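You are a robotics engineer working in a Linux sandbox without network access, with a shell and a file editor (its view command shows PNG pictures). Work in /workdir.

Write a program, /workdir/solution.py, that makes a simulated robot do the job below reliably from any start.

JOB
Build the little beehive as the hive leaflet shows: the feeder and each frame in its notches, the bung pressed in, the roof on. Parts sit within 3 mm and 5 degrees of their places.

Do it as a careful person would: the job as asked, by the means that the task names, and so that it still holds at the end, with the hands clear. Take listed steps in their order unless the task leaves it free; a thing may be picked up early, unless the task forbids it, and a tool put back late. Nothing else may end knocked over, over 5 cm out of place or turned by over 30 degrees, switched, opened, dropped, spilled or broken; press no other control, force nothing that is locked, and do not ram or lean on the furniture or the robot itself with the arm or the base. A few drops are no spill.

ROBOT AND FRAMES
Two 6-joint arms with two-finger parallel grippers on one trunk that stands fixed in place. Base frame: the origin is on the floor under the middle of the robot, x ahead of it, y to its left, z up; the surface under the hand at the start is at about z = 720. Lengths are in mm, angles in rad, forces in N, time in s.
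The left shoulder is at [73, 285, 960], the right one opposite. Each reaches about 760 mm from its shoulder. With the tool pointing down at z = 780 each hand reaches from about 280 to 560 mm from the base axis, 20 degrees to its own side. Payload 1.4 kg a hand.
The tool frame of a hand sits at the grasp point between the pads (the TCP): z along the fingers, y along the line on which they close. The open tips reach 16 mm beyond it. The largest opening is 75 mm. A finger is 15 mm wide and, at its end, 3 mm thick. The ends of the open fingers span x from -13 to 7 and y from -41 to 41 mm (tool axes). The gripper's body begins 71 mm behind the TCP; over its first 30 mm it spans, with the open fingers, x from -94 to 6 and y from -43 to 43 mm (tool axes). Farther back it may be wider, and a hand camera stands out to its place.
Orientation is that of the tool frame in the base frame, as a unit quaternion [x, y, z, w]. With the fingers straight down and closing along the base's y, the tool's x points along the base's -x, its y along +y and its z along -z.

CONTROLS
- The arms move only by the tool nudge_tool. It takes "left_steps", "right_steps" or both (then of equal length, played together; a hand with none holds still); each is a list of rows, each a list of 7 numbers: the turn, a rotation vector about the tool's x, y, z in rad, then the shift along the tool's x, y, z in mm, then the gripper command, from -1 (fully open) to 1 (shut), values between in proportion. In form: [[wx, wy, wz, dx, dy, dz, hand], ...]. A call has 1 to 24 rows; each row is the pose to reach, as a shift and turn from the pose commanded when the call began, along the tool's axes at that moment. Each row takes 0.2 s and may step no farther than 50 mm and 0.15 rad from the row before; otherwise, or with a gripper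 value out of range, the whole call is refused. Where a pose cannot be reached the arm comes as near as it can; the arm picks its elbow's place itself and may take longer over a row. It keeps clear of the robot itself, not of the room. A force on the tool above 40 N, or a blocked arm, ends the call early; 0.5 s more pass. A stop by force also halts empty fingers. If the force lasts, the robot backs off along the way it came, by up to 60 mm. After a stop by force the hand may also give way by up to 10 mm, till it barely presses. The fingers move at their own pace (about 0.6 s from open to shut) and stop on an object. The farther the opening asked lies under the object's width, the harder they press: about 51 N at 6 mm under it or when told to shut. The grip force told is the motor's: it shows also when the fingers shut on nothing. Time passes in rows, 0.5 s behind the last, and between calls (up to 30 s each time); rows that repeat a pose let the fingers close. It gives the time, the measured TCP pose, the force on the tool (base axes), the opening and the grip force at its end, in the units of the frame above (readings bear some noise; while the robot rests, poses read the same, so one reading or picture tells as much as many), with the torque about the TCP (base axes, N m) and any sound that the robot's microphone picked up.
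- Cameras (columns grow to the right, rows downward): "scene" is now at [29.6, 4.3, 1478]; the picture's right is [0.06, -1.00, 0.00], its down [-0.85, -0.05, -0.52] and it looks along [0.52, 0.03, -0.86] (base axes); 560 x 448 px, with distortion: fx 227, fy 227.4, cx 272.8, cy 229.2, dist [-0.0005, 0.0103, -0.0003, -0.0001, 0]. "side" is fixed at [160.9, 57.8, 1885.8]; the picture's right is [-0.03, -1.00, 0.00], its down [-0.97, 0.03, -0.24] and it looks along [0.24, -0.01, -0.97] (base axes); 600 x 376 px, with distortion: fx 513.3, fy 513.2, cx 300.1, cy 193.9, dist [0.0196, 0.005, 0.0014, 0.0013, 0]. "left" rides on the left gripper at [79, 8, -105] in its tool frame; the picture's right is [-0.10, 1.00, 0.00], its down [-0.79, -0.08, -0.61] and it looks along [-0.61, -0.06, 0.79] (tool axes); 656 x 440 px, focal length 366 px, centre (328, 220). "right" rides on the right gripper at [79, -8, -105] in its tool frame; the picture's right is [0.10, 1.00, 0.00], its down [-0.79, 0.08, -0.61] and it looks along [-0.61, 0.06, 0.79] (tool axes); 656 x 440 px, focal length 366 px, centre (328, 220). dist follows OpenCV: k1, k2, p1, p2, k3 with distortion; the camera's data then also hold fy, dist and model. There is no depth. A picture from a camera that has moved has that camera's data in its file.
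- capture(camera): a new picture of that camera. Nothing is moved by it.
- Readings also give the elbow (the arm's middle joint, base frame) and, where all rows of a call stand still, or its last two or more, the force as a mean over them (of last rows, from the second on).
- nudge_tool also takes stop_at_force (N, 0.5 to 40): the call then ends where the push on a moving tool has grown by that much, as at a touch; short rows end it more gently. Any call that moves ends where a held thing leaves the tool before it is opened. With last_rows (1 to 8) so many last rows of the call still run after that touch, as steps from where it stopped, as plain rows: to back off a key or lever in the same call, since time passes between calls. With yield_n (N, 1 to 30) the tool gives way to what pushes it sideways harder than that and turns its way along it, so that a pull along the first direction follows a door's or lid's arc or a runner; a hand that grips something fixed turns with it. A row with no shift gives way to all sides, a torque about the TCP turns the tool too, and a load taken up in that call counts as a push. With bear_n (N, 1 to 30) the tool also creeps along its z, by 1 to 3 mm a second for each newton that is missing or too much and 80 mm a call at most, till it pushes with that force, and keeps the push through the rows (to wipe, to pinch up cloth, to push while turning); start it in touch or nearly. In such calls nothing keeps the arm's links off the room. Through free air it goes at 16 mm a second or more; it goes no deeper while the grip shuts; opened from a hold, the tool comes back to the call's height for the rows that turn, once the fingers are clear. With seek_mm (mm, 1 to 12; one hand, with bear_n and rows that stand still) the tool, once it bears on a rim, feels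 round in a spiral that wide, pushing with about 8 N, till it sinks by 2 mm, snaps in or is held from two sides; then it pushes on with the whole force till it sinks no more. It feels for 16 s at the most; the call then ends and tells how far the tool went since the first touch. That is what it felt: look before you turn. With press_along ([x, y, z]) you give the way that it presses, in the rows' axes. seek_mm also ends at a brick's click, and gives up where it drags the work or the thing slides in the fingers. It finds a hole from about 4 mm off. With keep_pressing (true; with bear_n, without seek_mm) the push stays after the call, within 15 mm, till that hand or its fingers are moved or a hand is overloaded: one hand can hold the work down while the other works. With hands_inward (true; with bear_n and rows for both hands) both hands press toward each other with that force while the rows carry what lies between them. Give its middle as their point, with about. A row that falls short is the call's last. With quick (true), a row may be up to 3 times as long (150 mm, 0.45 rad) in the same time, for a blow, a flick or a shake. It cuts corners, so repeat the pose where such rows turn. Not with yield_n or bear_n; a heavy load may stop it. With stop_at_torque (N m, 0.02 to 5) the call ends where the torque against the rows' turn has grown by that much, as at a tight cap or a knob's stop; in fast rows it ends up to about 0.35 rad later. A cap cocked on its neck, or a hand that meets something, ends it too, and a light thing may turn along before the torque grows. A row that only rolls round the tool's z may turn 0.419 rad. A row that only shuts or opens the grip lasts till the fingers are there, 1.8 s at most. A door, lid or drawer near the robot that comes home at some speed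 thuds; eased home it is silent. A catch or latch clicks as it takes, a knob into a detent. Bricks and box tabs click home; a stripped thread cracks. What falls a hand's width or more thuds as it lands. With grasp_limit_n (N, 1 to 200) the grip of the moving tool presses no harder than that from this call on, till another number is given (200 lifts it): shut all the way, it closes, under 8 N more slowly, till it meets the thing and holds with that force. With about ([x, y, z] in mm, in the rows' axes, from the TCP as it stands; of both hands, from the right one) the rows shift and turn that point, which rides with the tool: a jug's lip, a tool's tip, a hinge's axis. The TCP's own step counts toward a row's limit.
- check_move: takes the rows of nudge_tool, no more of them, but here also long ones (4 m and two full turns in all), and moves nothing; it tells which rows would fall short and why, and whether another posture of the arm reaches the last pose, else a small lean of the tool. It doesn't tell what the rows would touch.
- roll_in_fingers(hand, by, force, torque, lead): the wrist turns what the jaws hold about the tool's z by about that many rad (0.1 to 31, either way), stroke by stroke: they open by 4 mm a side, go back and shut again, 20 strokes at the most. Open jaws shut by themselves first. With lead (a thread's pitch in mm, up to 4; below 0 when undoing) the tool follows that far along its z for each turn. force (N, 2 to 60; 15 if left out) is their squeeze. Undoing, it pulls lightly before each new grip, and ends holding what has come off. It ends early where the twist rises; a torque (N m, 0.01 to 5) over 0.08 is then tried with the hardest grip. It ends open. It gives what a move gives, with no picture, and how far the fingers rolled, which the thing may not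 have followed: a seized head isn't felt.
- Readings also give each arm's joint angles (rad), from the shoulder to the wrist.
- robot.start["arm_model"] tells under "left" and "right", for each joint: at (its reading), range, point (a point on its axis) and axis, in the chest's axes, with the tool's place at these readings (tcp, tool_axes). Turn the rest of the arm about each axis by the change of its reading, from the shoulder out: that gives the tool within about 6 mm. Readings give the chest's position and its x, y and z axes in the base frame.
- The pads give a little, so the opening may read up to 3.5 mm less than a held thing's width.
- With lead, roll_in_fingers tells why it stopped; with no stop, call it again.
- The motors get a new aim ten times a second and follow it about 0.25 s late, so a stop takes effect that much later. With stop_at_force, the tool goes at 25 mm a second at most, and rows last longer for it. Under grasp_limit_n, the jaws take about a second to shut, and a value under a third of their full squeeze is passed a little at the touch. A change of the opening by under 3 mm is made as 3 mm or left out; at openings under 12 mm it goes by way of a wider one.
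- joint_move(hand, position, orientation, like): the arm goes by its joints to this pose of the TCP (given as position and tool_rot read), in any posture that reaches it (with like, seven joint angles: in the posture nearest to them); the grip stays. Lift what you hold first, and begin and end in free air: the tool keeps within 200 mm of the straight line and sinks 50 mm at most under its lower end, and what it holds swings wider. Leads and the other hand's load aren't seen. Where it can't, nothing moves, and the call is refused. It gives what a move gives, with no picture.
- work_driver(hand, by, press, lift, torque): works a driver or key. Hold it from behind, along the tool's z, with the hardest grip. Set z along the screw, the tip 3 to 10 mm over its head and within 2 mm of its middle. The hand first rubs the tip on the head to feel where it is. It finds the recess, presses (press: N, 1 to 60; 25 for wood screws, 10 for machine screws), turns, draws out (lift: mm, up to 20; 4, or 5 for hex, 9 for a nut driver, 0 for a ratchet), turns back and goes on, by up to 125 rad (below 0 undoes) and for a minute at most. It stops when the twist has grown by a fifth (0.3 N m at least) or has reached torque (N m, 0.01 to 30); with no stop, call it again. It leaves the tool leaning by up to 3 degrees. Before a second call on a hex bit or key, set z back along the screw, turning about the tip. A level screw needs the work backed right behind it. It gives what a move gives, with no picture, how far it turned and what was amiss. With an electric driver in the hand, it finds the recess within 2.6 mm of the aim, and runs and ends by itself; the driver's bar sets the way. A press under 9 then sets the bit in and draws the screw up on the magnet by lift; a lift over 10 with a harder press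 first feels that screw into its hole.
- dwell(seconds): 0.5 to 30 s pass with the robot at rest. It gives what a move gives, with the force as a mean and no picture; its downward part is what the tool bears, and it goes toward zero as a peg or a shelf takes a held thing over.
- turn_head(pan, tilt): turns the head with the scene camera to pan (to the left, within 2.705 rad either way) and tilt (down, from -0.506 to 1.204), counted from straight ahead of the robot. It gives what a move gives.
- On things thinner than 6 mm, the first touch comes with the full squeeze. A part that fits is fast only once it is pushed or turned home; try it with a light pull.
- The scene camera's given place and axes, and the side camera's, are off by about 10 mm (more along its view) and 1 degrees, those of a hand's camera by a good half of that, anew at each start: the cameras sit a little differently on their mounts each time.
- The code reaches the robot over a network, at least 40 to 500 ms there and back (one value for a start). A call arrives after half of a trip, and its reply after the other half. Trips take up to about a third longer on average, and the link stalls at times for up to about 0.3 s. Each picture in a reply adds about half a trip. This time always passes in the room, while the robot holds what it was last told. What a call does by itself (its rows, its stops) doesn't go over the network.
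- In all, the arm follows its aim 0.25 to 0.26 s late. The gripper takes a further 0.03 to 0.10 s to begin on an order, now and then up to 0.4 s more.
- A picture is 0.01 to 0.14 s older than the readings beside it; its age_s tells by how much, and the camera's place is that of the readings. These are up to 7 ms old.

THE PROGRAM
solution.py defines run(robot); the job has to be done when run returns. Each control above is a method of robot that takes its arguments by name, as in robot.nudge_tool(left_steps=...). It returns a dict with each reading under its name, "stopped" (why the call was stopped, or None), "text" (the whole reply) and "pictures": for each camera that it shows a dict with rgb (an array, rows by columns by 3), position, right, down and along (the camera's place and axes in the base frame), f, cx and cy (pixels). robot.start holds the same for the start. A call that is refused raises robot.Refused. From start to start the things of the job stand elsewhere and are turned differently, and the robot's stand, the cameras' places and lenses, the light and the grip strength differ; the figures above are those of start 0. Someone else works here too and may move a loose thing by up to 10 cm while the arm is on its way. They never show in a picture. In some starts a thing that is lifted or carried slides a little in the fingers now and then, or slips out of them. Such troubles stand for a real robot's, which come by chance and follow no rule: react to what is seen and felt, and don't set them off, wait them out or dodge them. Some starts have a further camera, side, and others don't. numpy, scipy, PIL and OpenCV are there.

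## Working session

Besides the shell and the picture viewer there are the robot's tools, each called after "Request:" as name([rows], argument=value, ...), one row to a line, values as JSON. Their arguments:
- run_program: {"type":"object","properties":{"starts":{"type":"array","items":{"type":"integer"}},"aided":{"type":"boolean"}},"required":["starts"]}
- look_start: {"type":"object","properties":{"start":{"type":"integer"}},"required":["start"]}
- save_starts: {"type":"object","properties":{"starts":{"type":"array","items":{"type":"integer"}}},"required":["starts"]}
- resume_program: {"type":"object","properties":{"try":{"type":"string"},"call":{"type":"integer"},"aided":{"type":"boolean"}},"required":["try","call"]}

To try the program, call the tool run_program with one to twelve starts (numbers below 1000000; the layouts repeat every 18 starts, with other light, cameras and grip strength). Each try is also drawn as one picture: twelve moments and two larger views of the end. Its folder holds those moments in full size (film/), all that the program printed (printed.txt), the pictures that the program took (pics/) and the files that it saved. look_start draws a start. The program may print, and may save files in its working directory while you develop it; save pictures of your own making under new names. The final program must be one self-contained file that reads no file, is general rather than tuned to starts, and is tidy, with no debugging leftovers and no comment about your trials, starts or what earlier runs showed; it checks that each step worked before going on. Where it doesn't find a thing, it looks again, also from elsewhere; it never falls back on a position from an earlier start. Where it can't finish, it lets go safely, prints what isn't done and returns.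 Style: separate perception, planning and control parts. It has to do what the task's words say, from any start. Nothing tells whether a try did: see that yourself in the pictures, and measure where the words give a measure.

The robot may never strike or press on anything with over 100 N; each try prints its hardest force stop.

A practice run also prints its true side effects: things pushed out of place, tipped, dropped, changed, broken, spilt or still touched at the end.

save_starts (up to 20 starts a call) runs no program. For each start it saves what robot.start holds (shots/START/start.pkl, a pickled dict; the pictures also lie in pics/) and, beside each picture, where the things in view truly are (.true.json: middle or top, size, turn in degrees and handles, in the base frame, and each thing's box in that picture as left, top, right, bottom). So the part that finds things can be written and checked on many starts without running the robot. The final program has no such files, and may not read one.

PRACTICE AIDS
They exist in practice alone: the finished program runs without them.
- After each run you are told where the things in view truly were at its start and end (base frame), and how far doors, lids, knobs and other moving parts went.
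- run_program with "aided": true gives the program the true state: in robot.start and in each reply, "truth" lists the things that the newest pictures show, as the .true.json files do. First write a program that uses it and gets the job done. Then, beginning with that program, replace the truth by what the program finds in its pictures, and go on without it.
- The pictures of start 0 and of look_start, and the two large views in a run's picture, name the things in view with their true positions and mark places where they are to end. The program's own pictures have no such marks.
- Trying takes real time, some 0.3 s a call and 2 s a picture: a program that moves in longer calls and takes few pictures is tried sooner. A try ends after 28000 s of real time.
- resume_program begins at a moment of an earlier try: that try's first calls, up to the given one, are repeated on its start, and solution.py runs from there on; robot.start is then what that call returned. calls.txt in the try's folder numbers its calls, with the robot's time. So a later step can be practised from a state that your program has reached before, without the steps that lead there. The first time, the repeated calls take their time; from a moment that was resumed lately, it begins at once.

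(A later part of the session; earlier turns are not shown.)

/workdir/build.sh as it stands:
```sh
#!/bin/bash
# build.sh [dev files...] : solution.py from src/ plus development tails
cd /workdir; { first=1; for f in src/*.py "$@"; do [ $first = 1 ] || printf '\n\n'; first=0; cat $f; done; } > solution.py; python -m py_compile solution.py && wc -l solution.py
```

```bash
cd /workdir; cat src/m_hands.py src/n_job.py
```

```text
# ======================================================================================
# Control III: taking, passing on and fitting parts
# ======================================================================================

FINGERTIPS = np.array([(x, y, 15.0) for x in (-10, 5) for y in (-15, 15)])
BLOCKED = 4.5  # mm that a hand stays behind its goal when something is in its way
TOUCH = 0.15  # kg with which a part is held against its seat
DRAG = 0.5  # kg with which the fingertips bear on a top to draw it along
PUSHES = (2.2, 2.7, 3.2, 3.7, 4.2)  # kg with which a tight part is pressed home
# Where a part is aimed, beside its place, after it has been blocked so many times.
DODGES = [shift(x, y) for x, y in ((0, 0), (0, 0), (-1.5, 0), (1.5, 0), (0, 1.5), (0, -1.5), (-2.5, 0), (2.5, 0))]


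class Handler:
    def __init__(self, world, arms, eyes, scout):
        self.world, self.arms, self.eyes, self.scout = world, arms, eyes, scout
        self.failed_grasps, self.refusals = collections.defaultdict(list), collections.Counter()

    def go_to(self, hand, tool, opening=None):
        posture, margin = Space.now(self.world, hand).solve(tool)
        if margin < -0.05:
            raise Mishap(f"the {hand} arm cannot reach its goal")
        self.arms.go(hand, posture, opening)

    def tool_for(self, name, T):
        """The pose of the hand that brings its part to T."""
        return T @ inverse(self.world.value[name])

    def back_off(self, hand):
        self.arms.line(hand, self.world.pose(hand) @ shift(z=-APPROACH))

    # ---- taking

    def confirm(self, hand, name):
        """Looks at a part once more before it is taken; tells if it still lies where it was believed to."""
        world, before = self.world, self.world.pose(name)
        picture = self.eyes.shoot(hand)
        self.eyes.see_landmark(hand, picture, [name])
        if world.holder[name] in SIDE:
            if not self.eyes.see_held(hand, picture, name):
                raise Mishap(f"the {name} is not seen in the other hand")
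            return True
        world.doubt(name, doubt_about(part_of(name).body.middle, 1.5, 1.0))
        if not self.eyes.see(hand, picture, name, GOOD_FIT, [[(name, lying_doubt(part_of(name), before, 6, 5))]]):
            views, zone = [View(world, hand, picture)], around(middle_of(world, name), 130)
            sightings = search(views, name, lying_poses(world, name), *zone, [before])
            if not sightings or sightings[0].rating < 0.5 or offset_of(name, sightings[0].T, before) > 6:
                self.scout.lose(name)
                self.scout.believe(name, sightings)
                self.scout.settle(name, hand, views, zone, sightings)
                return False
            self.eyes.see(hand, picture, name, 0.45)
        return offset_of(name, world.pose(name), before) < 12

    def take(self, hand, name, grasp):
        """Grips a part; tells if it did, or if the part was found elsewhere and a new plan is needed."""
        world, arms, giver = self.world, self.arms, self.world.holder[name]
        self.go_to(hand, world.pose(name) @ grasp.coming @ shift(z=-APPROACH), grasp.opening)
        if abs(world.width[hand] - grasp.opening) > 2.5:
            arms.fingers(hand, grasp.opening)
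        if not self.confirm(hand, name):
            return False
        self.failed_grasps[name].append((hand, grasp))
        tool = world.pose(name) @ grasp.coming
        back = -tool[:3, 2]
        arms.line_up(hand, tool @ shift(z=-min(grasp.depth + 4, APPROACH - 6)), back, FINGERTIPS, 2.0)
        for left in np.arange(0, grasp.depth - 5, 16)[::-1]:
            arms.line(hand, tool @ shift(z=-left), step=7.0, touching=True)
            if arms.stray(hand, tool, back, FINGERTIPS)[1] > left + BLOCKED + 1:
                self.back_off(hand)
                raise Mishap(f"the {hand} fingers met something on their way to the {name}")
        arms.line_up(hand, tool, back, FINGERTIPS, 2.0, tries=2)
        arms.fingers(hand, 0)
        if grasp.askew:
            world.put(name, world.pose(name) @ turn("z", grasp.askew), doubt_about(grasp.T, 6, 3))
        if not -4.5 < world.width[hand] - grasp.width < 3.5:
            arms.fingers(hand, grasp.opening)
            self.back_off(hand)
            world.doubt(name, doubt_about(grasp.T, 5, 5))
            raise Mishap(f"the {hand} fingers did not close on the {name} as they should")
        self.failed_grasps[name].pop()
        if giver in SIDE:
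            arms.bear(giver, 0.0)
        else:
            self.scout.last_rest[name] = world.pose(name)
        world.hand_to(name, hand, doubt_about(grasp.T, (0.7, 4, 0.7), (4, 1.5, 4)))
        world.take_fact(hand, name, inverse(grasp.T), doubt_about(grasp.T, (20, 0.7, 20), (1, 20, 1)))
        if giver in SIDE:
            arms.bear(hand, part_of(name).mass)
            arms.fingers(giver, min(world.width[giver] + 20, OPEN_WIDTH))
            self.back_off(giver)
        return True

    def check_load(self, hand, base=None):
        """Feels and looks how the held part lies in the fingers now, and where its base is; tells which was seen."""
        name = self.world.held(hand)
        if self.world.width[hand] < EMPTY:
            raise Mishap(f"the {name} has slipped out of the {hand} hand")
        picture = self.eyes.shoot(hand)
        return base and self.eyes.see_base(hand, picture, base), self.eyes.see_held(hand, picture, name)

    def lift(self, hand, rise):
        """Takes the held part's weight and moves it by `rise`, out from among the things round it."""
        mass = part_of(self.world.held(hand)).mass
        self.arms.line(hand, pose(rise) @ self.world.pose(hand), step=14.0, weight=mass)
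        self.check_load(hand)

    def get_clear(self, hand):
        """Lets a hand bear just the weight of its part, and lifts that part if it is on its way into its seat.
        A hand that should hold nothing lets go of what it has caught, and draws back from what it may touch."""
        name = self.world.held(hand)
        if name:
            beside, above, _ = misfit(self.world, name)
            rise = max(SEATS[name].hover[2, 3] - above, 0) * (beside < 25)
            self.arms.line(hand, shift(z=rise) @ self.world.pose(hand), step=14.0, weight=part_of(name).mass)
        else:
            self.world.bear(hand, 0.0)
            if self.arms.grip[hand] == 1 and self.world.width[hand] > EMPTY:
                self.arms.fingers(hand, min(self.world.width[hand] + 15, OPEN_WIDTH))
            if self.arms.is_close(hand):
                self.arms.line(hand, self.world.pose(hand) @ shift(z=-25))

    # ---- letting go

    def release(self, hand, opening, holder, doubt):
        world = self.world
        self.arms.bear(hand, 0.0)
        world.hand_to(world.held(hand), holder, doubt)
        self.arms.fingers(hand, opening)
        world.strain(hand, False)
        self.back_off(hand)

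    def set_down(self, hand, grasp, stop):
        """Puts the held part down on the way, to be taken anew."""
        name = self.world.held(hand)
        self.go_to(hand, self.tool_for(name, stop.clear))
        self.check_load(hand)
        self.arms.line(hand, self.tool_for(name, shift(z=8) @ stop.T))
        self.arms.line(hand, self.tool_for(name, shift(z=-2) @ stop.T), step=5.0, touching=True)
        self.arms.bear(hand, -TOUCH)
        self.release(hand, grasp.opening, None, doubt_about(part_of(name).body.middle, 2, 2))

    # ---- working with the shut fingertips

    def hover(self, name, poke):
        """Shuts the fingers in free air, and brings them over their spot on a part."""
        hand, tool = poke.hand, poke.tool(self.world.pose(name))
        if self.arms.is_close(hand):
            self.arms.park(hand)
        self.arms.fingers(hand, 0)
        if self.world.width[hand] > EMPTY:
            raise Mishap(f"something is between the {hand} fingers")
        self.arms.make_way(OTHER[hand], np.array([tool, shift(z=POKE_HEIGHT) @ tool]))
        self.go_to(hand, shift(z=POKE_HEIGHT) @ tool)

    def touch(self, name, poke):
        """Sets the shut fingertips down on their spot."""
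        tool = poke.tool(self.world.pose(name))
        self.arms.line_up(poke.hand, shift(z=9) @ tool, UP, FINGERTIP[None], 1.5)
        self.arms.line(poke.hand, shift(z=-2) @ tool, step=6.0, touching=True)
        self.arms.bear(poke.hand, -2 * TOUCH)

    def rise(self, hand):
        self.arms.bear(hand, 0.0)
        self.arms.line(hand, shift(z=POKE_HEIGHT) @ self.world.pose(hand))

    def drag(self, name):
        """Draws a part that no grasp reaches into the open, where it is looked for anew."""
        world, poke = self.world, plan_drag(self.world, name)
        if poke is None:
            self.scout.lose(name)
            raise Mishap(f"the {name} is out of reach")
        self.hover(name, poke)
        if self.confirm(poke.hand, name):
            self.touch(name, poke)
            self.arms.bear(poke.hand, -TOUCH if len(part_of(name).hooks) else -DRAG)
            self.arms.glide(poke.hand, poke.shifts)
            world.put(name, pose(poke.shifts[-1]) @ world.pose(name), spread(10, 10))
            self.scout.last_rest[name] = world.pose(name)
            self.rise(poke.hand)
            self.scout.lose(name)

    def press_in(self, name):
        """Presses a part that lies in its seat home, ever harder; tells if it was heard to snap in."""
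        poke = plan_poke(self.world, name, top_of(self.world, name))
        if poke is None:
            raise Mishap(f"no hand can press on the {name}")
        self.hover(name, poke)
        for weight in PUSHES:
            picture = self.eyes.shoot(poke.hand)
            self.eyes.see_base(poke.hand, picture, SEATS[name].base)
            if self.eyes.see(poke.hand, picture, name, 0.5) is False:
                self.scout.lose(name, fallen=True)
                raise Mishap(f"the {name} is not seen in its place")
            self.touch(name, poke)
            self.arms.push(poke.hand, weight)
            self.rise(poke.hand)
            if self.arms.snapped:
                return True
        return False

    # ---- fitting

    def post_watcher(self, hand, name, tools):
        """Sets the free hand's camera where it sees the held part and its seat together; tells if it could."""
        world, seat, watcher = self.world, SEATS[name], OTHER[hand]
        body, place = part_of(name).body, world.pose(seat.base) @ seat.place
        corners = itertools.product(*np.c_[body.low, body.high][:2], (seat.watched - 25, seat.watched + 40))
        postures = Space(world, hand, ()).solve(np.array(tools))[0]
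        wish = Wish(apply(place, np.array(list(corners))), 150 + body.radius, (0.7, 0.5 * SIDE[hand], -0.6),
                    world.pile("floor") + [name], avoid=[body for q in postures for body in arm_bodies(world, hand, q)])
        try:
            self.scout.place_camera(watcher, wish)
        except Mishap:
            return False
        return True

    def look_at_seat(self, hand, watched, first=False):
        name = self.world.held(hand)
        base = SEATS[name].base
        seen = [self.check_load(hand, base)]
        if watched:
            picture = self.eyes.shoot(OTHER[hand])
            seen.append((self.eyes.see_base(OTHER[hand], picture, base), self.eyes.see_held(OTHER[hand], picture, name)))
            if first and self.eyes.is_turned_round(OTHER[hand], picture, name):
                raise Mishap(f"the {name} is held the wrong way round")
        base_seen, part_seen = zip(*seen)
        if False in base_seen and not any(base_seen):
            raise Astray(f"the {base} is not where it was")
        if False in part_seen and not any(part_seen):
            raise Adrift(f"the {name} is not seen in the {hand} hand")

    def feel_way_in(self, hand, tools, points):
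        """Moves through tool poses that may bring a touch; tells if nothing blocked the way."""
        for tool in tools:
            self.arms.line(hand, tool, step=6.0, touching=True)
            if self.arms.stray(hand, tool, UP, points)[1] > BLOCKED + 2 * (tool is tools[-1]):
                return False
        return True

    def install(self, hand, grasp, stop):
        """Brings the held part into its place and lets it go there."""
        world, arms, name = self.world, self.arms, self.world.held(hand)
        seat, part = SEATS[name], part_of(name)
        facing = inverse(world.pose(seat.base) @ seat.place) @ stop.T

        def tool(offset):
            return self.tool_for(name, world.pose(seat.base) @ seat.place @ offset @ facing)

        def corners():
            return apply(world.value[name], part.body.corners)

        self.go_to(hand, tool(seat.hover))
        watched = self.post_watcher(hand, name, [tool(pose()), tool(pose()) @ shift(z=-APPROACH - 15), tool(seat.hover)])
        self.look_at_seat(hand, watched, first=True)
        arms.line_up(hand, tool(seat.hover), UP, corners(), 1.8 if seat.lead_in else 3.5)
        if not self.feel_way_in(hand, [tool(offset) for offset in seat.lead_in], corners()):
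            raise Mishap(f"the {name} met something on its way into the {seat.base}")
        blocks = 0
        for attempt in range(len(DODGES)):
            entry, *steps = [DODGES[blocks] @ offset for offset in (seat.entry, *seat.steps[:-1])] + seat.steps[-1:]
            world.strain(hand, False)
            arms.line(hand, tool(entry), step=14.0, weight=part.mass)
            self.look_at_seat(hand, watched)
            arms.line_up(hand, tool(entry), UP, corners(), seat.play)
            if not self.feel_way_in(hand, [tool(step) for step in steps], corners()):
                blocks += 1
                continue
            arms.bear(hand, -TOUCH)
            world.strain(hand, True)
            self.look_at_seat(hand, watched)
            if is_seated(world, name, (0.12 * attempt - 0.4 * seat.limits[0], part.body.radius / 50 - 0.6, 0)):
                self.release(hand, grasp.opening, seat.base, doubt_about(part.body.middle, 1.2, 1.0))
                return
        self.refusals[name] += 1
        raise (Mishap if self.refusals[name] % 2 else Adrift)(f"the {name} did not go into its place")
# ======================================================================================
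# The job
# ======================================================================================

MOST_MISHAPS, MOST_STEPS = 6, 24


class Builder:
    def __init__(self, robot):
        self.world = World()
        self.arms, self.eyes = Arms(robot, self.world), Eyes(robot, self.world)
        self.scout = Scout(self.world, self.arms, self.eyes)
        self.handler = Handler(self.world, self.arms, self.eyes, self.scout)

    def advance(self, name):
        """Does the next thing that a part needs, from where it is now; tells if it is then fitted."""
        world, seat = self.world, SEATS[name]
        if seat.proud and self.arms.snapped:
            return True
        if name not in world.holder:
            self.scout.find(name)
        if world.holder[name] not in SIDE and is_seated(world, name, 2.0):
            world.hand_to(name, seat.base, spread(0.2, 0.1))
            if self.inspect(name) and (not seat.proud or self.handler.press_in(name)):
                return True
        legs = plan_legs(world, name, self.handler.failed_grasps[name])
        if legs:
            self.carry(name, legs)
        elif world.holder[name] in SIDE:
            raise Adrift(f"the {name} cannot be brought to its place as it is held")
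        else:
            self.handler.drag(name)
        return False

    def carry(self, name, legs):
        """Does the first thing on a part's way: takes it, passes it on, sets it down or puts it in its place."""
        world, handler = self.world, self.handler
        hand, grasp, start, end = legs[0]
        tools = np.array([start.T, end.T, end.clear]) @ grasp.T
        self.arms.make_way(OTHER[hand], np.vstack([tools, tools @ shift(z=-APPROACH)]))
        if world.holder[name] != hand:
            if handler.take(hand, name, grasp):
                handler.lift(hand, start.clear[:3, 3] - start.T[:3, 3])
        elif len(legs) == 1:
            handler.install(hand, grasp, end)
        elif end.in_air:
            handler.go_to(hand, end.T @ grasp.T)
            handler.check_load(hand)
            if handler.take(legs[1].hand, name, legs[1].grasp):
                handler.check_load(legs[1].hand)
        else:
            handler.set_down(hand, grasp, end)

    def inspect(self, name):
        """Tells if a part is seen to sit in its place; in doubt, it is looked at from further places."""
        world, middle = self.world, middle_of(self.world, name)

        def look(hand):
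            picture = self.eyes.shoot(hand)
            self.eyes.see_base(hand, picture, SEATS[name].base)
            return self.eyes.see(hand, picture, name, doubts=[[(name, doubt_about(part_of(name).body.middle, 4, 4))]])

        away = {hand: np.linalg.norm(world.pose(hand)[:3, 3] - middle) for hand in SIDE}
        seen, hand = [look(hand) for hand in SIDE if away[hand] < 300], min(SIDE, key=away.get)
        for lean in (0.5, -0.5):
            if not any(seen) or not is_seated(world, name, -0.5):
                direction = (1, lean, -0.6 if name in ("box", "slide", "crown", "roof") else -2)
                self.scout.place_camera(hand, Wish.of(world, name, 170 + part_of(name).body.radius, direction))
                seen.append(look(hand))
        if not any(seen):
            self.scout.lose(name, fallen=True)
            raise Mishap(f"the {name} is not seen in its place")
        return is_seated(world, name)

    def put_away(self, hand):
        """Lays the held part down gently."""
        leg = plan_put_away(self.world, self.world.held(hand))
        if leg is None:
            raise Mishap(f"there is no room to lay the {self.world.held(hand)} down")
        self.arms.park(OTHER[hand])
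        self.handler.set_down(hand, leg.grasp, leg.end)

    def recover(self, mishap):
        """Brings the beliefs in line with what went wrong, and the arms into free air."""
        world = self.world
        for hand in SIDE:
            world.strain(hand, False)
            if world.held(hand):
                self.arms.fingers(hand, 0)
                if world.width[hand] < EMPTY:
                    self.scout.lose(world.held(hand), fallen=True)
            self.handler.get_clear(hand)
        free, busy = sorted(SIDE, key=lambda hand: bool(world.held(hand)))
        self.arms.park(free)
        if isinstance(mishap, Astray) or not world.held(busy):
            self.arms.park(busy)
        if isinstance(mishap, Astray):
            self.scout.find_hive(free)
        elif isinstance(mishap, Adrift) and world.held(busy):
            name = world.held(busy)
            self.put_away(busy)
            self.scout.lose(name)

    def keep_at(self, step):
        """Repeats a step till it tells that it is done, and recovers from its mishaps; tells if it got done."""
        mishaps, pending = 0, None
        for _ in range(MOST_STEPS):
            try:
                if pending:
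                    self.recover(pending)
                pending = None
                if step():
                    return True
            except Mishap as mishap:
                print(f"Trouble: {mishap}.")
                mishaps, pending = mishaps + 1, mishap
                if mishaps == MOST_MISHAPS:
                    break
        return False

    def fit(self, name):
        """Does one step of the leaflet; tells if it got done. A part that was pressed on may have shifted."""
        self.arms.snapped, seat = False, SEATS[name]
        return self.keep_at(lambda: self.advance(name)) and (not seat.proud or self.fit(seat.base))

    def build(self):
        """Goes through the leaflet; gives the parts that were not fitted."""
        left = list(SEATS)
        if self.keep_at(self.scout.survey):
            while left and self.fit(left[0]):
                left.pop(0)
        return left

    def withdraw(self):
        """Lays down whatever is still held, and takes the hands clear."""
        for hand in SIDE:
            if self.world.held(hand):
                self.put_away(hand)
        for hand in SIDE:
            self.arms.park(hand)
        return True


def run(robot):
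    builder = Builder(robot)
    left = builder.build()
    if not builder.keep_at(builder.withdraw):
        print("The hands could not be taken clear.")
    print("Not fitted: " + ", ".join(left) + "." if left else "The hive is built.")
```

```bash
cd /workdir; cat src/l_scout.py dev_rec.py
```

```text
# ======================================================================================
# Control II: taking the cameras round to find the parts
# ======================================================================================

# Corners of each hand's side of the table, from the middle of the hive's floor.
ZONES = {"left": ((-230, 190), (220, 520)), "right": ((-250, -610), (190, -70))}
HOMES = {"crown": "right", "feeder": "right", "slide": "right", "bung": "right", "box": "left", "roof": "left"}
# Heights on the parts at which another part may come to lie.
TOPS = {"floor": (DECK,), "box": (BOX_HEIGHT,), "rack": (RACK_LEDGE + 10,), "crown": (CROWN_THICKNESS, CROWN_HEIGHT), "roof": (46,)}


def middle_of(world, name):
    return apply(world.pose(name), part_of(name).body.middle)


def around(point, reach):
    return point[:2] - reach, point[:2] + reach


def grid(low, high, z, step=35.0):
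    xs, ys = (np.linspace(low[k], high[k], 2 + int((high[k] - low[k]) / step)) for k in (0, 1))
    return np.array([(x, y, z) for x in xs for y in ys])


def lying_poses(world, name, fallen_at=None):
    """The ways a part may lie: on the table or a board, and after a fall also on the things round that place."""
    levels = {BOARD} if name == "stock" else {TABLE, BOARD}
    for other in world.holder if fallen_at is not None else ():
        body, T = part_of(other).body, world.pose(other)
        if other != name and body.distance(apply(inverse(T), np.array([[*fallen_at[:2], T[2, 3]]])), 99.0)[0] < 80:
            levels |= {8 * round((T[2, 3] + z) / 8) for z in TOPS.get(other.split()[0], ())}
    return [shift(z=z) @ rest for rest in part_of(name).rests for z in sorted(levels)]


def stands_out(sightings, lead):
    """Whether the best sighting fits well, and better than any other guess by a lead that grows with its size."""
    rival = max([s.weight for s in sightings if s.differs(sightings[0])] + [0])
    return bool(sightings) and sightings[0].rating > 0.58 and sightings[0].weight > rival + max(lead, 3) * (1 + rival / 400)


class Scout:
    def __init__(self, world, arms, eyes):
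        self.world, self.arms, self.eyes = world, arms, eyes
        self.last_seen, self.last_rest, self.fallen = {}, {}, {}

    def place_camera(self, hand, wish):
        posture = viewpoint(self.world, hand, wish)
        if posture is None:
            raise Mishap(f"the {hand} camera has no place to look from")
        self.arms.go(hand, posture, None if self.world.held(hand) else OPEN_WIDTH)

    def view_of(self, hand, wish):
        self.place_camera(hand, wish)
        picture = self.eyes.shoot(hand)
        self.eyes.see_landmark(hand, picture, wish.subjects)
        return View(self.world, hand, picture)

    def zone(self, hand):
        return [self.world.pose("floor")[:2, 3] + corner for corner in ZONES[hand]]

    def anchor(self, hand):
        """Finds the hive's floor, and learns from it how the hand and its camera truly stand."""
        world, known = self.world, "floor" in self.world.holder
        for k, guess in enumerate(((480, 20), (590, 0), (390, 20), (480, -60), (590, 70), (500, 120), (500, -120))):
            middle = world.pose("floor")[:2, 3] - (20, 0) if known else np.array(guess)
            points = grid(middle - (130, 170), middle + (130, 170), TABLE + DECK)
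            self.place_camera(hand, Wish(points, 400, (0.45 + 0.1 * k, -0.2 * SIDE[hand], -1), ["floor"]))
            picture = self.eyes.shoot(hand)
            self.eyes.see_fingers(hand, picture)
            zone = around(middle, 90) if known else ((300, -200), (720, 200))
            if self.eyes.spot(hand, picture, "floor", zone, 0.76 - 0.035 * k):
                return
        raise Mishap("the hive's floor is not to be seen")

    def find_hive(self, hand):
        """Finds the hive anew, by the uppermost of its large parts."""
        world, pile = self.world, self.world.pile("floor")
        top = [name for name in ("floor", "box", "crown") if name in pile][-1]
        middle = middle_of(world, top)
        for lean in (0.0, 0.4, -0.4):
            self.place_camera(hand, Wish(grid(*around(middle, 160), middle[2]), 420, (0.5, lean, -1), pile))
            picture = self.eyes.shoot(hand)
            self.eyes.see_landmark(hand, picture, pile)
            if self.eyes.spot(hand, picture, top, around(middle, 130), 0.58, pile):
                return
        raise Mishap("the hive is not to be seen")

    def open_table(self, zone):
        """Points just over the table, where a part could lie."""
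        points = grid(*zone, BOARD + 8)
        return points[distances(points, scenery(self.world), 5.0) > 0]

    def next_view(self, hand, zone, views):
        """A view of that stretch of the zone which the views so far have shown least."""
        points = self.open_table(zone)
        shown = np.reshape([view.shows(points) & (np.linalg.norm(points - view.eye, axis=1) < 600) for view in views],
                           (len(views), len(points)))
        weights = np.exp(-((points[:, None] - points) ** 2).sum(2) / (2 * 120.0 ** 2)) * 0.15 ** shown.sum(0)
        k = weights.sum(1).argmax()
        earlier = [unit(points[k] - view.eye) for view, showed in zip(views, shown[:, k]) if showed]
        slant = np.clip((points[k, 0] - 250) / 500, 0.1, 0.7)
        return self.view_of(hand, Wish(points, 370, (slant, 0, -1), (), earlier, np.sqrt(weights[k]) * weights[k] ** 0.3))

    def tour(self, hand, views, share):
        """Adds views of a hand's side of the table till they show so much of it."""
        zone, views = self.zone(hand), list(views)
        points = self.open_table(zone)
        while len(views) < 2 or len(views) < 5 and np.any([view.shows(points) for view in views], 0).mean() < share:
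            views.append(self.next_view(hand, zone, views))
        return views

    def sight(self, name, views, zone, guesses=()):
        rests = lying_poses(self.world, name, self.fallen.get(name))
        return self.believe(name, search(views, name, rests, *zone, guesses))

    def believe(self, name, sightings):
        """Believes the best of a part's sightings, if it is any good; gives them all."""
        self.world.forget(name)
        if sightings and sightings[0].rating > 0.5:
            best = sightings[0]
            doubt = best.covariance + doubt_about(part_of(name).body.middle, 2.5, 0.8)
            self.world.put(name, inverse(self.world.pose("floor")) @ best.T, doubt, on="floor")
        return sightings

    def settle(self, name, hand, views, zone, sightings):
        """Looks from ever new places till one sighting of a part stands out; tells if one does."""
        world, views, sights = self.world, list(views), []
        for _ in range(7):
            if stands_out(sightings, 15 - 4 * len(sights)):
                return True
            if name in world.holder and len(sights) < (4 if sightings[0].rating > 0.58 else 1):
                views.append(self.view_of(hand, Wish.of(world, name, 170 + part_of(name).body.radius, (1, 0, -1), sights)))
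                sights.append(unit(middle_of(world, name) - views[-1].eye))
            else:
                zone, sights = self.zone(hand), []
                views.append(self.next_view(hand, zone, views))
            sightings = self.sight(name, views[-7:], zone, [s.T for s in sightings[:3]])
        world.forget(name)
        return False

    def lose(self, name, fallen=False):
        self.last_seen[name] = middle_of(self.world, name)
        self.fallen[name] = self.last_seen[name] if fallen else None
        self.world.forget(name)

    def find(self, name):
        """Looks for a part round where it was last seen, then all over the table."""
        home = HOMES.get(name, "right")
        places = [(hand, self.zone(hand)) for hand in (home, OTHER[home])]
        if name in self.last_seen:
            point = self.last_seen[name]
            places.insert(0, ("left" if point[1] > 0 else "right", around(point, 140)))
        seat = SEATS[name]
        guesses = [self.last_rest[name]] if name in self.last_rest else []
        guesses += [self.world.pose(seat.base) @ seat.place] if self.fallen.get(name) is not None else []
        for hand, zone in places:
            self.arms.park(OTHER[hand])
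            views = [self.next_view(hand, zone, [])]
            views.append(self.next_view(hand, zone, views))
            if self.settle(name, hand, views, zone, self.sight(name, views, zone, guesses)):
                return
        raise Mishap(f"the {name} is not to be seen")

    def find_rack(self):
        """Finds the rack with its frames; gives the views of that side of the table."""
        world, zone = self.world, self.zone("right")
        middle = world.pose("floor")[:2, 3] + (-100, -300)
        points = np.vstack([grid(middle - (100, 160), middle + (100, 160), z, 50) for z in (BOARD, BOARD + 85)])
        for lean in (0.0, 0.4, -0.4):
            picture = self.view_of("right", Wish(points, 370, (0.6, lean, -0.8))).picture
            if self.eyes.spot("right", picture, "stock", zone, FAIR_FIT):
                break
        views = self.tour("right", [View(world, "right", picture)], 0.93)
        sightings = self.sight("stock", views, zone, [world.pose("stock")] if "stock" in world.holder else [])
        if not self.settle("stock", "right", views, zone, sightings):
            raise Mishap("the rack of frames is not to be seen")
        world.put("rack", pose(), spread(0.3, 0.05), on="stock")
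        world.forget("stock")
        for name, y in zip(FRAMES, NOTCHES):
            world.put(name, shift(0, y, RACK_LEDGE), spread((1.5, 0.7, 0.3), 0.7), on="rack", holder="rack")
        return views

    def survey(self):
        """Finds the floor, the rack and as many of the parts as show."""
        world = self.world
        for hand in SIDE:
            self.arms.park(hand)
        self.anchor("left")
        self.view_of("left", Wish(apply(world.pose("floor"), PARTS["floor"].body.corners), 300, (0.7, -0.3, -0.7)))
        views = {"left": self.tour("left", [], 0.8)}
        self.arms.park("left")
        self.anchor("right")
        views["right"] = self.find_rack()
        hung = {"feeder": [world.pose("rack") @ shift(0, NOTCHES[5], RACK_LEDGE)]}
        found = {name: self.sight(name, views[hand], self.zone(hand), hung.get(name, ())) for name, hand in HOMES.items()}
        world.surveyed = True
        for name, hand in HOMES.items():
            if not stands_out(found[name], 15):
                self.arms.park(OTHER[hand])
                self.settle(name, hand, views[hand], self.zone(hand), found[name])
        return True
# ---- development only: records every picture with the belief before it, and logs the steps
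import pickle, time as _time, resource, traceback
_LOG=open('log.txt','w'); _TR=open('trace.txt','w'); _N=[0]; _T0=_time.time(); _R=[None]; _CALLS=[]; _CAP=[1300]
np.set_printoptions(precision=1,suppress=True,linewidth=200)
DEG=np.array([1,1,1,57.3,57.3,57.3])
_print=print
def log(*a): _print(*a,file=_LOG,flush=True)
def print(*a): log('PRINT',*a); _print(*a)
class _Rec:
    def __init__(s,r): s.r=r; s.start=r.start; s.calls=0; s.t=0; s.Refused=r.Refused; _R[0]=s; s.cmd={h:pose(r.start[h+'_position'],Rotation.from_quat(r.start[h+'_tool_rot']).as_matrix()) for h in SIDE}
    def capture(s,**k):
        s.calls+=1; s.last=s.r.capture(**k); return s.last
    def __getattr__(s,n):
        def f(**k):
            s.calls+=1; r=getattr(s.r,n)(**k); s.t=r.get('t',s.t)
            if s.t>_CAP[0]: raise KeyboardInterrupt('time cap')
            extra=[l for l in r['text'].split('\n') if not l.startswith(('t:','left','right','chest','head')) and l.strip()]
            extra=[l[:130] for l in extra if not l.startswith(('stopped','stops so far'))]
            if r.get('stopped') or extra: log('  NOTE',s.calls,(r['stopped'] or '')[:130],extra,r['left_force'],r['right_force'])
            for h in SIDE:
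                if h+'_steps' in k:
                    M=pose(r[h+'_position'],Rotation.from_quat(r[h+'_tool_rot']).as_matrix()); v=k[h+'_steps'][-1]
                    s.cmd[h]=s.cmd[h]@from_twist(np.r_[v[3:6],v[:3]]) if not r.get('stopped') else M
                    C=s.cmd[h]; w=s.world; _CALLS.append((s.calls,h,C,M,w.held(h),w.load[h],np.array(r[h+'_force']),np.array(r[h+'_wrist_torque'])))
                    _print(s.calls,h[0],len(k[h+'_steps']),'t%.1f'%s.t,M[:3,3],'lead',C[:3,3]-M[:3,3],np.degrees(Rotation.from_matrix(C[:3,:3]@M[:3,:3].T).as_rotvec()),'F',np.array(r[h+'_force']),'w',r[h+'_width'],r[h+'_grasp_force'],'STOP'*bool(r.get('stopped')),file=_TR,flush=True)
            return r
        return f
def _wrap(c,n,post):
    f=getattr(c,n)
    def g(self,*a,**k):
        r=f(self,*a,**k); post(self,r,*a,**k); return r
    setattr(c,n,g)
def _shot(self,p,hand):
    _N[0]+=1; r=self.robot.last; d=dict(r['pictures'][hand]); d['rgb']=cv2.imencode('.png',d['rgb'])[1]
    pickle.dump(dict(hand=hand,world=self.world.__dict__,data=d,truth=r.get('truth')),open('s%03d.pkl'%_N[0],'wb'))
    log('shot',_N[0],hand,'call',self.robot.calls,'t %.0f real %.0f cpu %.0f mem %d'%(self.robot.t,_time.time()-_T0,_time.process_time(),resource.getrusage(0).ru_maxrss/1000))
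_wrap(Eyes,'shoot',_shot)
_wrap(Builder,'__init__',lambda s,r,robot: setattr(robot,'world',s.world))
_fit=fit_body; _M=[]
def fit_body(p,b,T,*a,**k): m=_fit(p,b,T,*a,**k); _M.append((m,T)); del _M[:-4]; return m
_see=Eyes.see
def _see2(s,h,p,n,*a,**k):
    _M.clear(); r=_see(s,h,p,n,*a,**k); m,T=max(_M,key=lambda x:x[0].score-.04*(x is not _M[0]))
    log('   see',n,r,'/'.join('%.2f'%x[0].score for x in _M),'n%d'%m.count,to_twist(inverse(T)@m.T)*DEG); return r
Eyes.see=_see2
_wrap(Eyes,'spot',lambda s,r,h,p,n,*a: log('   spot',n,r))
_search=search
def search(views,n,*a,**k):
    R=_search(views,n,*a,**k); log('  search',n,*['%.2f:%.0f(%d,%d,%d|%d/%d)'%(x.rating,x.weight,*apply(x.T,part_of(n).body.middle),yaw_of(x.T),tilt_of(x.T)) for x in R[:1]+[x for x in R if x.differs(R[0])][:2]]); return R
_pl=plan_legs
def plan_legs(w,n,*a,**k):
    L=_pl(w,n,*a,**k); log('PLAN',n,L and ['%s%s w%d t%d a%d @%s'%(l.hand[0],'~'*l.end.in_air,l.grasp.width,tilt_of(l.end.T@l.grasp.T@DOWN),l.grasp.askew,(l.grasp.T@shift(z=8))[:3,3].round()) for l in L]); return L
_wrap(Arms,'fingers',lambda s,r,h,w,**k: log('  fingers',h,'%.0f'%w,s.world.width[h],s.reply[h+'_grasp_force'],s.reply[h+'_force']))
_wrap(Arms,'line_up',lambda s,r,h,T,b,P,*a,**k: log('  line_up',np.array(s.stray(h,T,b,P)),'call',s.robot.calls))
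_wrap(Arms,'go',lambda s,r,h,q,*a: log('  go',h,s.world.pose(h)[:3,3],'call',s.robot.calls))
_wrap(Arms,'bear',lambda s,r,h,kg: log('  bear',kg,s.world.pose(h)[:3,3],s.reply[h+'_force'],'call',s.robot.calls))
_wrap(Handler,'feel_way_in',lambda s,r,h,T,P: len(T) and log('  lead' if len(T)==1 and s.world.held(h)[0]=='f' else '  feel',r,np.array(s.arms.stray(h,T[-1],UP,P)),s.arms.reply[h+'_force'],'call',s.arms.robot.calls))
_wrap(Arms,'push',lambda s,r,h,kg: log('  push',h,kg,s.snapped,s.world.pose(h)[:3,3],'call',s.robot.calls))
_wrap(Arms,'glide',lambda s,r,h,T: log('  glide',h,T[-1],s.world.pose(h)[:3,3],'tilt %d'%tilt_of(s.world.pose(h)@DOWN),'call',s.robot.calls))
_wrap(Eyes,'is_turned_round',lambda s,r,h,p,n: r and log('  TURNED',n))
_mis=misfit
def misfit(w,n):
    r=_mis(w,n); T,C=w.relative(SEATS[n].base,n); log('  misfit',n,np.array(r),'sd',np.sqrt(np.diag(C))*DEG,T[:3,3]); return r
_run=run
def run(robot):
    try: _run(_Rec(robot))
    except (Exception,KeyboardInterrupt): log(traceback.format_exc()); _print('CRASH')
    pickle.dump(_CALLS,open('calls.pkl','wb'))
```

```bash
cd /workdir; cp -r src src_031; ./build.sh dev_rec.py; cat stats.py
```

```text
2822 solution.py
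import sys,re,glob
for d in sorted(glob.glob('runs/%s_start*'%sys.argv[1]),key=lambda d:int(d.split('start')[1])):
    out=[];cur=None;t='?'
    for l in open(d+'/log.txt'):
        m=re.match(r'PLAN (\w+(?: \d)?) ',l)
        if m and m[1]!=cur: cur=m[1]; out.append(' '+cur.replace('frame ','f')+':')
        if l.startswith('  feel'): out.append('+' if 'True' in l else '-')
        if l.startswith('PRINT Trouble'): out.append('!')
        if l.startswith('  fingers') and l.split()[2]=='0': out.append('g')
        if 'heard: ' in l: out.append('<'+re.search(r"heard: ([a-z, ]+)",l)[1]+'>')
        m=re.match(r'shot (\d+) .* t (\d+) real (\d+)',l)
        if m: t='shots %s t %s real %s'%m.groups()
    print(d.split('/')[1],t,'\n  ',''.join(out))
    if len(sys.argv)>2:
        for l in open(d+'/log.txt'):
            if l.startswith('PRINT'): print('      ',l[6:130].rstrip())
```

Request:
run_program(starts=[94,96,107,100,105,102])

```text
start 94: the program ran to its end; ended at 796 s after 485 calls; force stops 0; side effects: none; picture: runs/031_start94/film.png
truly, at the start (base frame, mm): hive box middle [431.0, 377.0, 782.0], turned -94.0 degrees; entrance slide middle [344.0, -69.0, 725.0], turned -132.0 degrees; comb frame middle [440.0, -131.0, 776.0], turned -89.0 degrees; comb frame middle [441.0, -165.0, 776.0], turned -89.0 degrees; comb frame middle [441.0, -199.0, 776.0], turned -89.0 degrees; comb frame middle [442.0, -233.0, 776.0], turned -89.0 degrees; comb frame middle [442.0, -267.0, 776.0], turned -89.0 degrees; syrup feeder middle [442.0, -301.0, 776.0], turned -89.0 degrees; crown board middle [604.0, -230.0, 743.0], turned -89.0 degrees; hive roof middle [673.0, 427.0, 761.0], turned 90.0 degrees; cork bung middle [597.0, -409.0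, 741.0], turned 64.0 degrees; frame board middle [524.0, -260.0, 767.0], turned -89.0 degrees; hive floor middle [545.0, 50.0, 739.0], turned -90.0 degrees; bottled plums jar middle [363.0, -670.0, 1003.0], turned -176.0 degrees; bottled plums jar middle [486.0, -670.0, 1003.0], turned 168.0 degrees
truly, at the end (base frame, mm): hive box middle [561.0, 49.0, 802.0], turned -90.0 degrees; entrance slide middle [486.0, 49.0, 788.0], turned -90.0 degrees; comb frame middle [566.0, 134.0, 812.0], turned -90.0 degrees; comb frame middle [566.0, 101.0, 812.0], turned 90.0 degrees; comb frame middle [565.0, 67.0, 812.0], turned -90.0 degrees; comb frame middle [566.0, 32.0, 812.0], turned -90.0 degrees; comb frame middle [566.0, -2.0, 812.0], turned -90.0 degrees; syrup feeder middle [565.0, -36.0, 812.0], turned -90.0 degrees; crown board middle [568.0, 48.0, 868.0], turned -89.0 degrees; hive roof middle [673.0, 427.0, 761.0], turned 90.0 degrees; cork bung middle [569.0, -34.0, 868.0], turned 132.0 degrees; bottled plums jar middle [363.0, -670.0, 1003.0], turned -176.0 degrees; bottled ratatouille jar middle [122.0, -671.0, 1003.0], turned -166.0 degrees; bottled plums jar middle [486.0, -670.0, 1003.0], turned 168.0 degrees
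Trouble: the roof is out of reach.
Trouble: the roof is out of reach.
Trouble: the roof is out of reach.
Trouble: the roof is out of reach.
Trouble: the roof is out of reach.
Trouble: the roof is out of reach.
Not fitted: roof.

start 96: the program ran to its end; ended at 886 s after 519 calls; force stops 0; side effects: none; picture: runs/031_start96/film.png
truly, at the start (base frame, mm): hive box middle [448.0, 398.0, 782.0], turned -95.0 degrees; entrance slide middle [353.0, -365.0, 725.0], turned -79.0 degrees; comb frame middle [464.0, -145.0, 776.0], turned -89.0 degrees; comb frame middle [464.0, -179.0, 776.0], turned -89.0 degrees; comb frame middle [464.0, -213.0, 776.0], turned -89.0 degrees; comb frame middle [465.0, -247.0, 776.0], turned -89.0 degrees; comb frame middle [465.0, -281.0, 776.0], turned -89.0 degrees; syrup feeder middle [639.0, -183.0, 770.0], turned -124.0 degrees; crown board middle [656.0, -378.0, 743.0], turned -72.0 degrees; hive roof middle [634.0, 383.0, 763.0], turned -95.0 degrees; cork bung middle [488.0, -326.0, 741.0], turned 117.0 degrees; frame board middle [547.0, -275.0, 767.0], turned -89.0 degrees; hive floor middle [545.0, 50.0, 739.0], turned -90.0 degrees; bottled plums jar middle [363.0, -670.0, 1003.0], turned -176.0 degrees; bottled plums jar middle [486.0, -670.0, 1003.0], turned 168.0 degrees
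truly, at the end (base frame, mm): hive box middle [561.0, 51.0, 802.0], turned -90.0 degrees; entrance slide middle [486.0, 51.0, 788.0], turned -90.0 degrees; comb frame middle [567.0, 136.0, 812.0], turned 90.0 degrees; comb frame middle [567.0, 102.0, 812.0], turned 90.0 degrees; comb frame middle [567.0, 68.0, 812.0], turned -90.0 degrees; comb frame middle [566.0, 34.0, 812.0], turned -90.0 degrees; comb frame middle [566.0, 0.0, 812.0], turned -90.0 degrees; syrup feeder middle [566.0, -34.0, 812.0], turned -91.0 degrees; crown board middle [566.0, 51.0, 868.0], turned -91.0 degrees; hive roof middle [565.0, 52.0, 878.0], turned -91.0 degrees; bottled plums jar middle [363.0, -670.0, 1003.0], turned -176.0 degrees
The hive is built.

start 107: the program ran to its end; ended at 832 s after 577 calls; force stops 0; side effects: none; picture: runs/031_start107/film.png
truly, at the start (base frame, mm): hive box middle [525.0, 353.0, 782.0], turned -92.0 degrees; entrance slide middle [427.0, -527.0, 725.0], turned 130.0 degrees; comb frame middle [527.0, -188.0, 776.0], turned -91.0 degrees; comb frame middle [527.0, -222.0, 776.0], turned -91.0 degrees; comb frame middle [526.0, -256.0, 776.0], turned -91.0 degrees; comb frame middle [526.0, -290.0, 776.0], turned -91.0 degrees; comb frame middle [526.0, -324.0, 776.0], turned -91.0 degrees; syrup feeder middle [389.0, -170.0, 760.0], turned -178.0 degrees; crown board middle [684.0, -315.0, 743.0], turned -91.0 degrees; hive roof middle [687.0, 326.0, 763.0], turned -91.0 degrees; cork bung middle [400.0, -279.0, 731.0], turned 177.0 degrees; frame board middle [608.0, -319.0, 767.0], turned -91.0 degrees; hive floor middle [595.0, 0.0, 739.0], turned -90.0 degrees
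truly, at the end (base frame, mm): hive box middle [611.0, 1.0, 802.0], turned -90.0 degrees; entrance slide middle [536.0, 1.0, 788.0], turned -90.0 degrees; comb frame middle [616.0, 85.0, 812.0], turned -90.0 degrees; comb frame middle [617.0, 51.0, 812.0], turned -90.0 degrees; comb frame middle [615.0, 17.0, 812.0], turned -90.0 degrees; comb frame middle [616.0, -16.0, 812.0], turned -90.0 degrees; comb frame middle [616.0, -51.0, 812.0], turned -90.0 degrees; syrup feeder middle [617.0, -84.0, 812.0], turned 90.0 degrees; crown board middle [616.0, 1.0, 868.0], turned -90.0 degrees; hive roof middle [616.0, 0.0, 878.0], turned -90.0 degrees; cork bung middle [616.0, -81.0, 868.0], turned -154.0 degrees; bottled ratatouille jar middle [172.0, -721.0, 1003.0], turned -166.0 degrees; bottled plums jar middle [413.0, -720.0, 1003.0], turned -176.0 degrees
The hive is built.

start 100: the program ran to its end; ended at 744 s after 499 calls; force stops 1, the hardest at 40 N; side effects: none; picture: runs/031_start100/film.png
truly, at the start (base frame, mm): hive box middle [388.0, 327.0, 782.0], turned -86.0 degrees; entrance slide middle [433.0, -500.0, 725.0], turned -112.0 degrees; comb frame middle [427.0, -181.0, 776.0], turned -92.0 degrees; comb frame middle [426.0, -215.0, 776.0], turned -92.0 degrees; comb frame middle [425.0, -249.0, 776.0], turned -92.0 degrees; comb frame middle [424.0, -283.0, 776.0], turned -92.0 degrees; comb frame middle [423.0, -317.0, 776.0], turned -92.0 degrees; syrup feeder middle [299.0, -429.0, 760.0], turned 162.0 degrees; crown board middle [586.0, -286.0, 743.0], turned -92.0 degrees; hive roof middle [574.0, 339.0, 763.0], turned -86.0 degrees; cork bung middle [312.0, -166.0, 731.0], turned 59.0 degrees; frame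 board middle [505.0, -314.0, 767.0], turned -92.0 degrees; hive floor middle [495.0, 0.0, 739.0], turned -90.0 degrees; hive box board middle [485.0, 333.0, 725.0], turned -86.0 degrees
truly, at the end (base frame, mm): hive box middle [512.0, -1.0, 802.0], turned -90.0 degrees; entrance slide middle [436.0, 0.0, 788.0], turned -90.0 degrees; comb frame middle [517.0, 84.0, 812.0], turned -90.0 degrees; comb frame middle [517.0, 51.0, 812.0], turned -90.0 degrees; comb frame middle [517.0, 17.0, 812.0], turned -90.0 degrees; comb frame middle [516.0, -18.0, 812.0], turned -90.0 degrees; comb frame middle [517.0, -52.0, 812.0], turned -90.0 degrees; syrup feeder middle [516.0, -86.0, 812.0], turned -90.0 degrees; crown board middle [517.0, -2.0, 868.0], turned -91.0 degrees; hive roof middle [516.0, 0.0, 878.0], turned -90.0 degrees; cork bung middle [516.0, -84.0, 868.0], turned 34.0 degrees; bottled plums jar middle [313.0, -720.0, 1003.0], turned -176.0 degrees; bottled ratatouille jar middle [72.0, -721.0, 1003.0], turned -166.0 degrees; bottled plums jar middle [436.0, -720.0, 1003.0], turned 168.0 degrees
Trouble: the right arm was stopped in row 2 (right hand): the force on the tool passed its limit at 40 N (the readings are from after the stop); the commanded pose is now the measured one.
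The hive is built.

start 105: the program ran to its end; ended at 854 s after 481 calls; force stops 0; side effects: none; picture: runs/031_start105/film.png
truly, at the start (base frame, mm): hive box middle [326.0, 328.0, 782.0], turned -89.0 degrees; entrance slide middle [279.0, -357.0, 728.0], turned -74.0 degrees; comb frame middle [344.0, -210.0, 776.0], turned -81.0 degrees; comb frame middle [349.0, -244.0, 776.0], turned -81.0 degrees; comb frame middle [355.0, -277.0, 776.0], turned -81.0 degrees; comb frame middle [360.0, -311.0, 776.0], turned -81.0 degrees; comb frame middle [366.0, -344.0, 776.0], turned -81.0 degrees; syrup feeder middle [370.0, -572.0, 732.0], turned 126.0 degrees; crown board middle [547.0, -315.0, 743.0], turned 92.0 degrees; hive roof middle [533.0, 395.0, 762.0], turned -95.0 degrees; cork bung middle [382.0, -414.0, 741.0], turned -105.0 degrees; frame board middle [446.0, -325.0, 767.0], turned -81.0 degrees; hive floor middle [445.0, 0.0, 739.0], turned -90.0 degrees; bottled plums jar middle [263.0, -720.0, 1003.0], turned -176.0 degrees; bottled plums jar middle [386.0, -720.0, 1003.0], turned 168.0 degrees; hive box board middle [423.0, 330.0, 725.0], turned -89.0 degrees
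truly, at the end (base frame, mm): hive box middle [461.0, 1.0, 802.0], turned -90.0 degrees; entrance slide middle [386.0, 0.0, 788.0], turned -90.0 degrees; comb frame middle [466.0, 85.0, 812.0], turned 90.0 degrees; comb frame middle [466.0, 51.0, 812.0], turned -90.0 degrees; comb frame middle [467.0, 17.0, 812.0], turned -90.0 degrees; comb frame middle [467.0, -17.0, 812.0], turned -90.0 degrees; comb frame middle [467.0, -51.0, 812.0], turned -90.0 degrees; syrup feeder middle [467.0, -84.0, 812.0], turned -91.0 degrees; crown board middle [466.0, 1.0, 868.0], turned -90.0 degrees; hive roof middle [466.0, 3.0, 878.0], turned 90.0 degrees; cork bung middle [466.0, -81.0, 868.0], turned 129.0 degrees; bottled plums jar middle [263.0, -720.0, 1003.0], turned -176.0 degrees; bottled ratatouille jar middle [22.0, -721.0, 1003.0], turned -166.0 degrees; bottled plums jar middle [386.0, -720.0, 1003.0], turned 168.0 degrees
The hive is built.

start 102: the program ran to its end; ended at 1010 s after 392 calls; force stops 0; side effects: none; picture: runs/031_start102/film.png
truly, at the start (base frame, mm): hive box middle [260.0, 382.0, 782.0], turned 88.0 degrees; entrance slide middle [470.0, -136.0, 735.0], turned -73.0 degrees; comb frame middle [308.0, -140.0, 776.0], turned -90.0 degrees; comb frame middle [308.0, -174.0, 776.0], turned -90.0 degrees; comb frame middle [308.0, -208.0, 776.0], turned -90.0 degrees; comb frame middle [308.0, -242.0, 776.0], turned -90.0 degrees; comb frame middle [308.0, -276.0, 776.0], turned -90.0 degrees; syrup feeder middle [308.0, -310.0, 776.0], turned -90.0 degrees; crown board middle [498.0, -340.0, 743.0], turned -63.0 degrees; hive roof middle [524.0, 394.0, 763.0], turned 170.0 degrees; cork bung middle [210.0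, -401.0, 731.0], turned 104.0 degrees; frame board middle [390.0, -270.0, 767.0], turned -90.0 degrees; hive floor middle [395.0, 50.0, 739.0], turned -90.0 degrees; bottled plums jar middle [336.0, -670.0, 1003.0], turned 168.0 degrees; hive box board middle [380.0, 370.0, 725.0], turned -90.0 degrees; hive leaflet middle [682.0, 38.0, 853.0], turned -87.0 degrees
truly, at the end (base frame, mm): hive box middle [410.0, 49.0, 802.0], turned -90.0 degrees; entrance slide middle [397.0, -181.0, 735.0], turned -73.0 degrees; comb frame middle [308.0, -140.0, 776.0], turned -90.0 degrees; comb frame middle [308.0, -174.0, 776.0], turned -90.0 degrees; comb frame middle [308.0, -208.0, 776.0], turned -90.0 degrees; comb frame middle [308.0, -242.0, 776.0], turned -90.0 degrees; comb frame middle [308.0, -276.0, 776.0], turned -90.0 degrees; syrup feeder middle [308.0, -310.0, 776.0], turned -90.0 degrees; crown board middle [498.0, -340.0, 743.0], turned -63.0 degrees; hive roof middle [524.0, 394.0, 763.0], turned 170.0 degrees; cork bung middle [210.0, -401.0, 731.0], turned 104.0 degrees; bottled plums jar middle [213.0, -670.0, 1003.0], turned -176.0 degrees; bottled plums jar middle [336.0, -670.0, 1003.0], turned 168.0 degrees
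Trouble: the slide is out of reach.
Trouble: the slide is out of reach.
Trouble: the slide is out of reach.
Trouble: the slide is out of reach.
Trouble: the slide is out of reach.
Trouble: the slide is out of reach.
Not fitted: slide, feeder, frame 1, frame 2, frame 3, frame 4, frame 5, crown, bung, roof.
```

```bash
cd /workdir; python stats.py 031; grep -n "roof" runs/031_start94/log.txt | cut -c1-170 | head -60
```

```text
031_start94 shots 156 t 788 real 4448 
    box:g+ slide:gg+ feeder:g+ f1:g+ f2:gg+ f3:g----+ f4:g+ f5:g+ crown:g+++++ bung:g+g<snap> roof:!!!!!!
031_start96 shots 146 t 878 real 5243 
    box:g+ slide:gg+ feeder:g+ f1:gg+ f2:gg+ f3:g+ f4:g+ f5:g+ crown:g+ bung:gg+g<snap> roof:ggg++
031_start100 shots 155 t 734 real 4213 
    box:g+ slide:gg+ feeder:g+ f1:!g+ f2:g+ f3:g+ f4:g+ f5:g+ crown:g+ bung:g++++++g<snap> roof:ggg-+
031_start102 shots 108 t 998 real 4910 
    box:g+ slide:gggggggggggggg!!!!!!
031_start105 shots 139 t 846 real 4666 
    box:g+ slide:ggg+ feeder:gg+ f1:gg+ f2:g+ f3:g+ f4:g+ f5:g+ crown:gg++ bung:g+g<snap> roof:g+
031_start107 shots 174 t 818 real 4844 
    box:g+ slide:gg+ feeder:g+ f1:gg+ f2:gg+ f3:g+ f4:g+ f5:g+ crown:g++g+ bung:g+++g<snap> roof:ggg-+++
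51:  search roof 0.81:219(697,429,758|179/4) 0.66:127(698,454,755|-179/4) 0.53:50(701,482,749|-178/0)
57:   see roof True 0.75 n102 [-2.1  6.2 -3.6 -0.3  0.9 -0.4]
63:   see roof True 0.70 n104 [-0.8 -0.4 -1.9 -0.1 -0.3 -0.3]
713:  misfit roof [ 411.8 -115.     0.7] sd [2.9 2.4 2.6 0.6 0.7 0.7] [109.  396.2 -25.8]
714:PLAN roof None
715:PRINT Trouble: the roof is out of reach.
721:  search roof 0.79:276(699,413,758|178/3) 0.65:138(696,370,759|-1/3) 0.49:33(675,409,755|-1/2)
722:  misfit roof [ 397.1 -111.9    0.9] sd [3.2 3.1 3.4 1.  1.  1. ] [110.7 380.1 -24.3]
723:PLAN roof None
724:PRINT Trouble: the roof is out of reach.
730:  search roof 0.79:262(695,411,760|178/3) 0.63:126(698,367,758|0/2) 0.62:118(692,369,762|0/4)
731:  misfit roof [ 393.5 -110.     0.4] sd [3.2 3.1 3.4 1.  1.  1. ] [106.1 377.8 -21.9]
732:PLAN roof None
733:PRINT Trouble: the roof is out of reach.
739:  search roof 0.86:317(695,412,757|177/4) 0.68:175(696,376,757|0/4) 0.67:166(684,382,763|0/4)
740:  misfit roof [ 395.  -111.8    1.2] sd [3.2 3.1 3.5 1.  1.  1. ] [106.5 378.9 -25.5]
741:PLAN roof None
742:PRINT Trouble: the roof is out of reach.
748:  search roof 0.79:269(698,413,758|-1/3) 0.63:135(696,370,760|-1/3) 0.51:48(663,412,770|175/7)
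749:  misfit roof [ 397.  -112.3    0.7] sd [3.2 3.1 3.4 1.  1.  1. ] [109.7 380.3 -24.5]
750:PLAN roof None
751:PRINT Trouble: the roof is out of reach.
757:  search roof 0.86:312(692,413,758|178/4) 0.69:175(679,385,766|-2/6) 0.67:160(695,374,757|0/4)
758:  misfit roof [ 395.1 -111.2    0.8] sd [3.2 3.1 3.5 1.  1.  1. ] [103.4 379.9 -24.6]
759:PLAN roof None
760:PRINT Trouble: the roof is out of reach.
762:PRINT Not fitted: roof.
```

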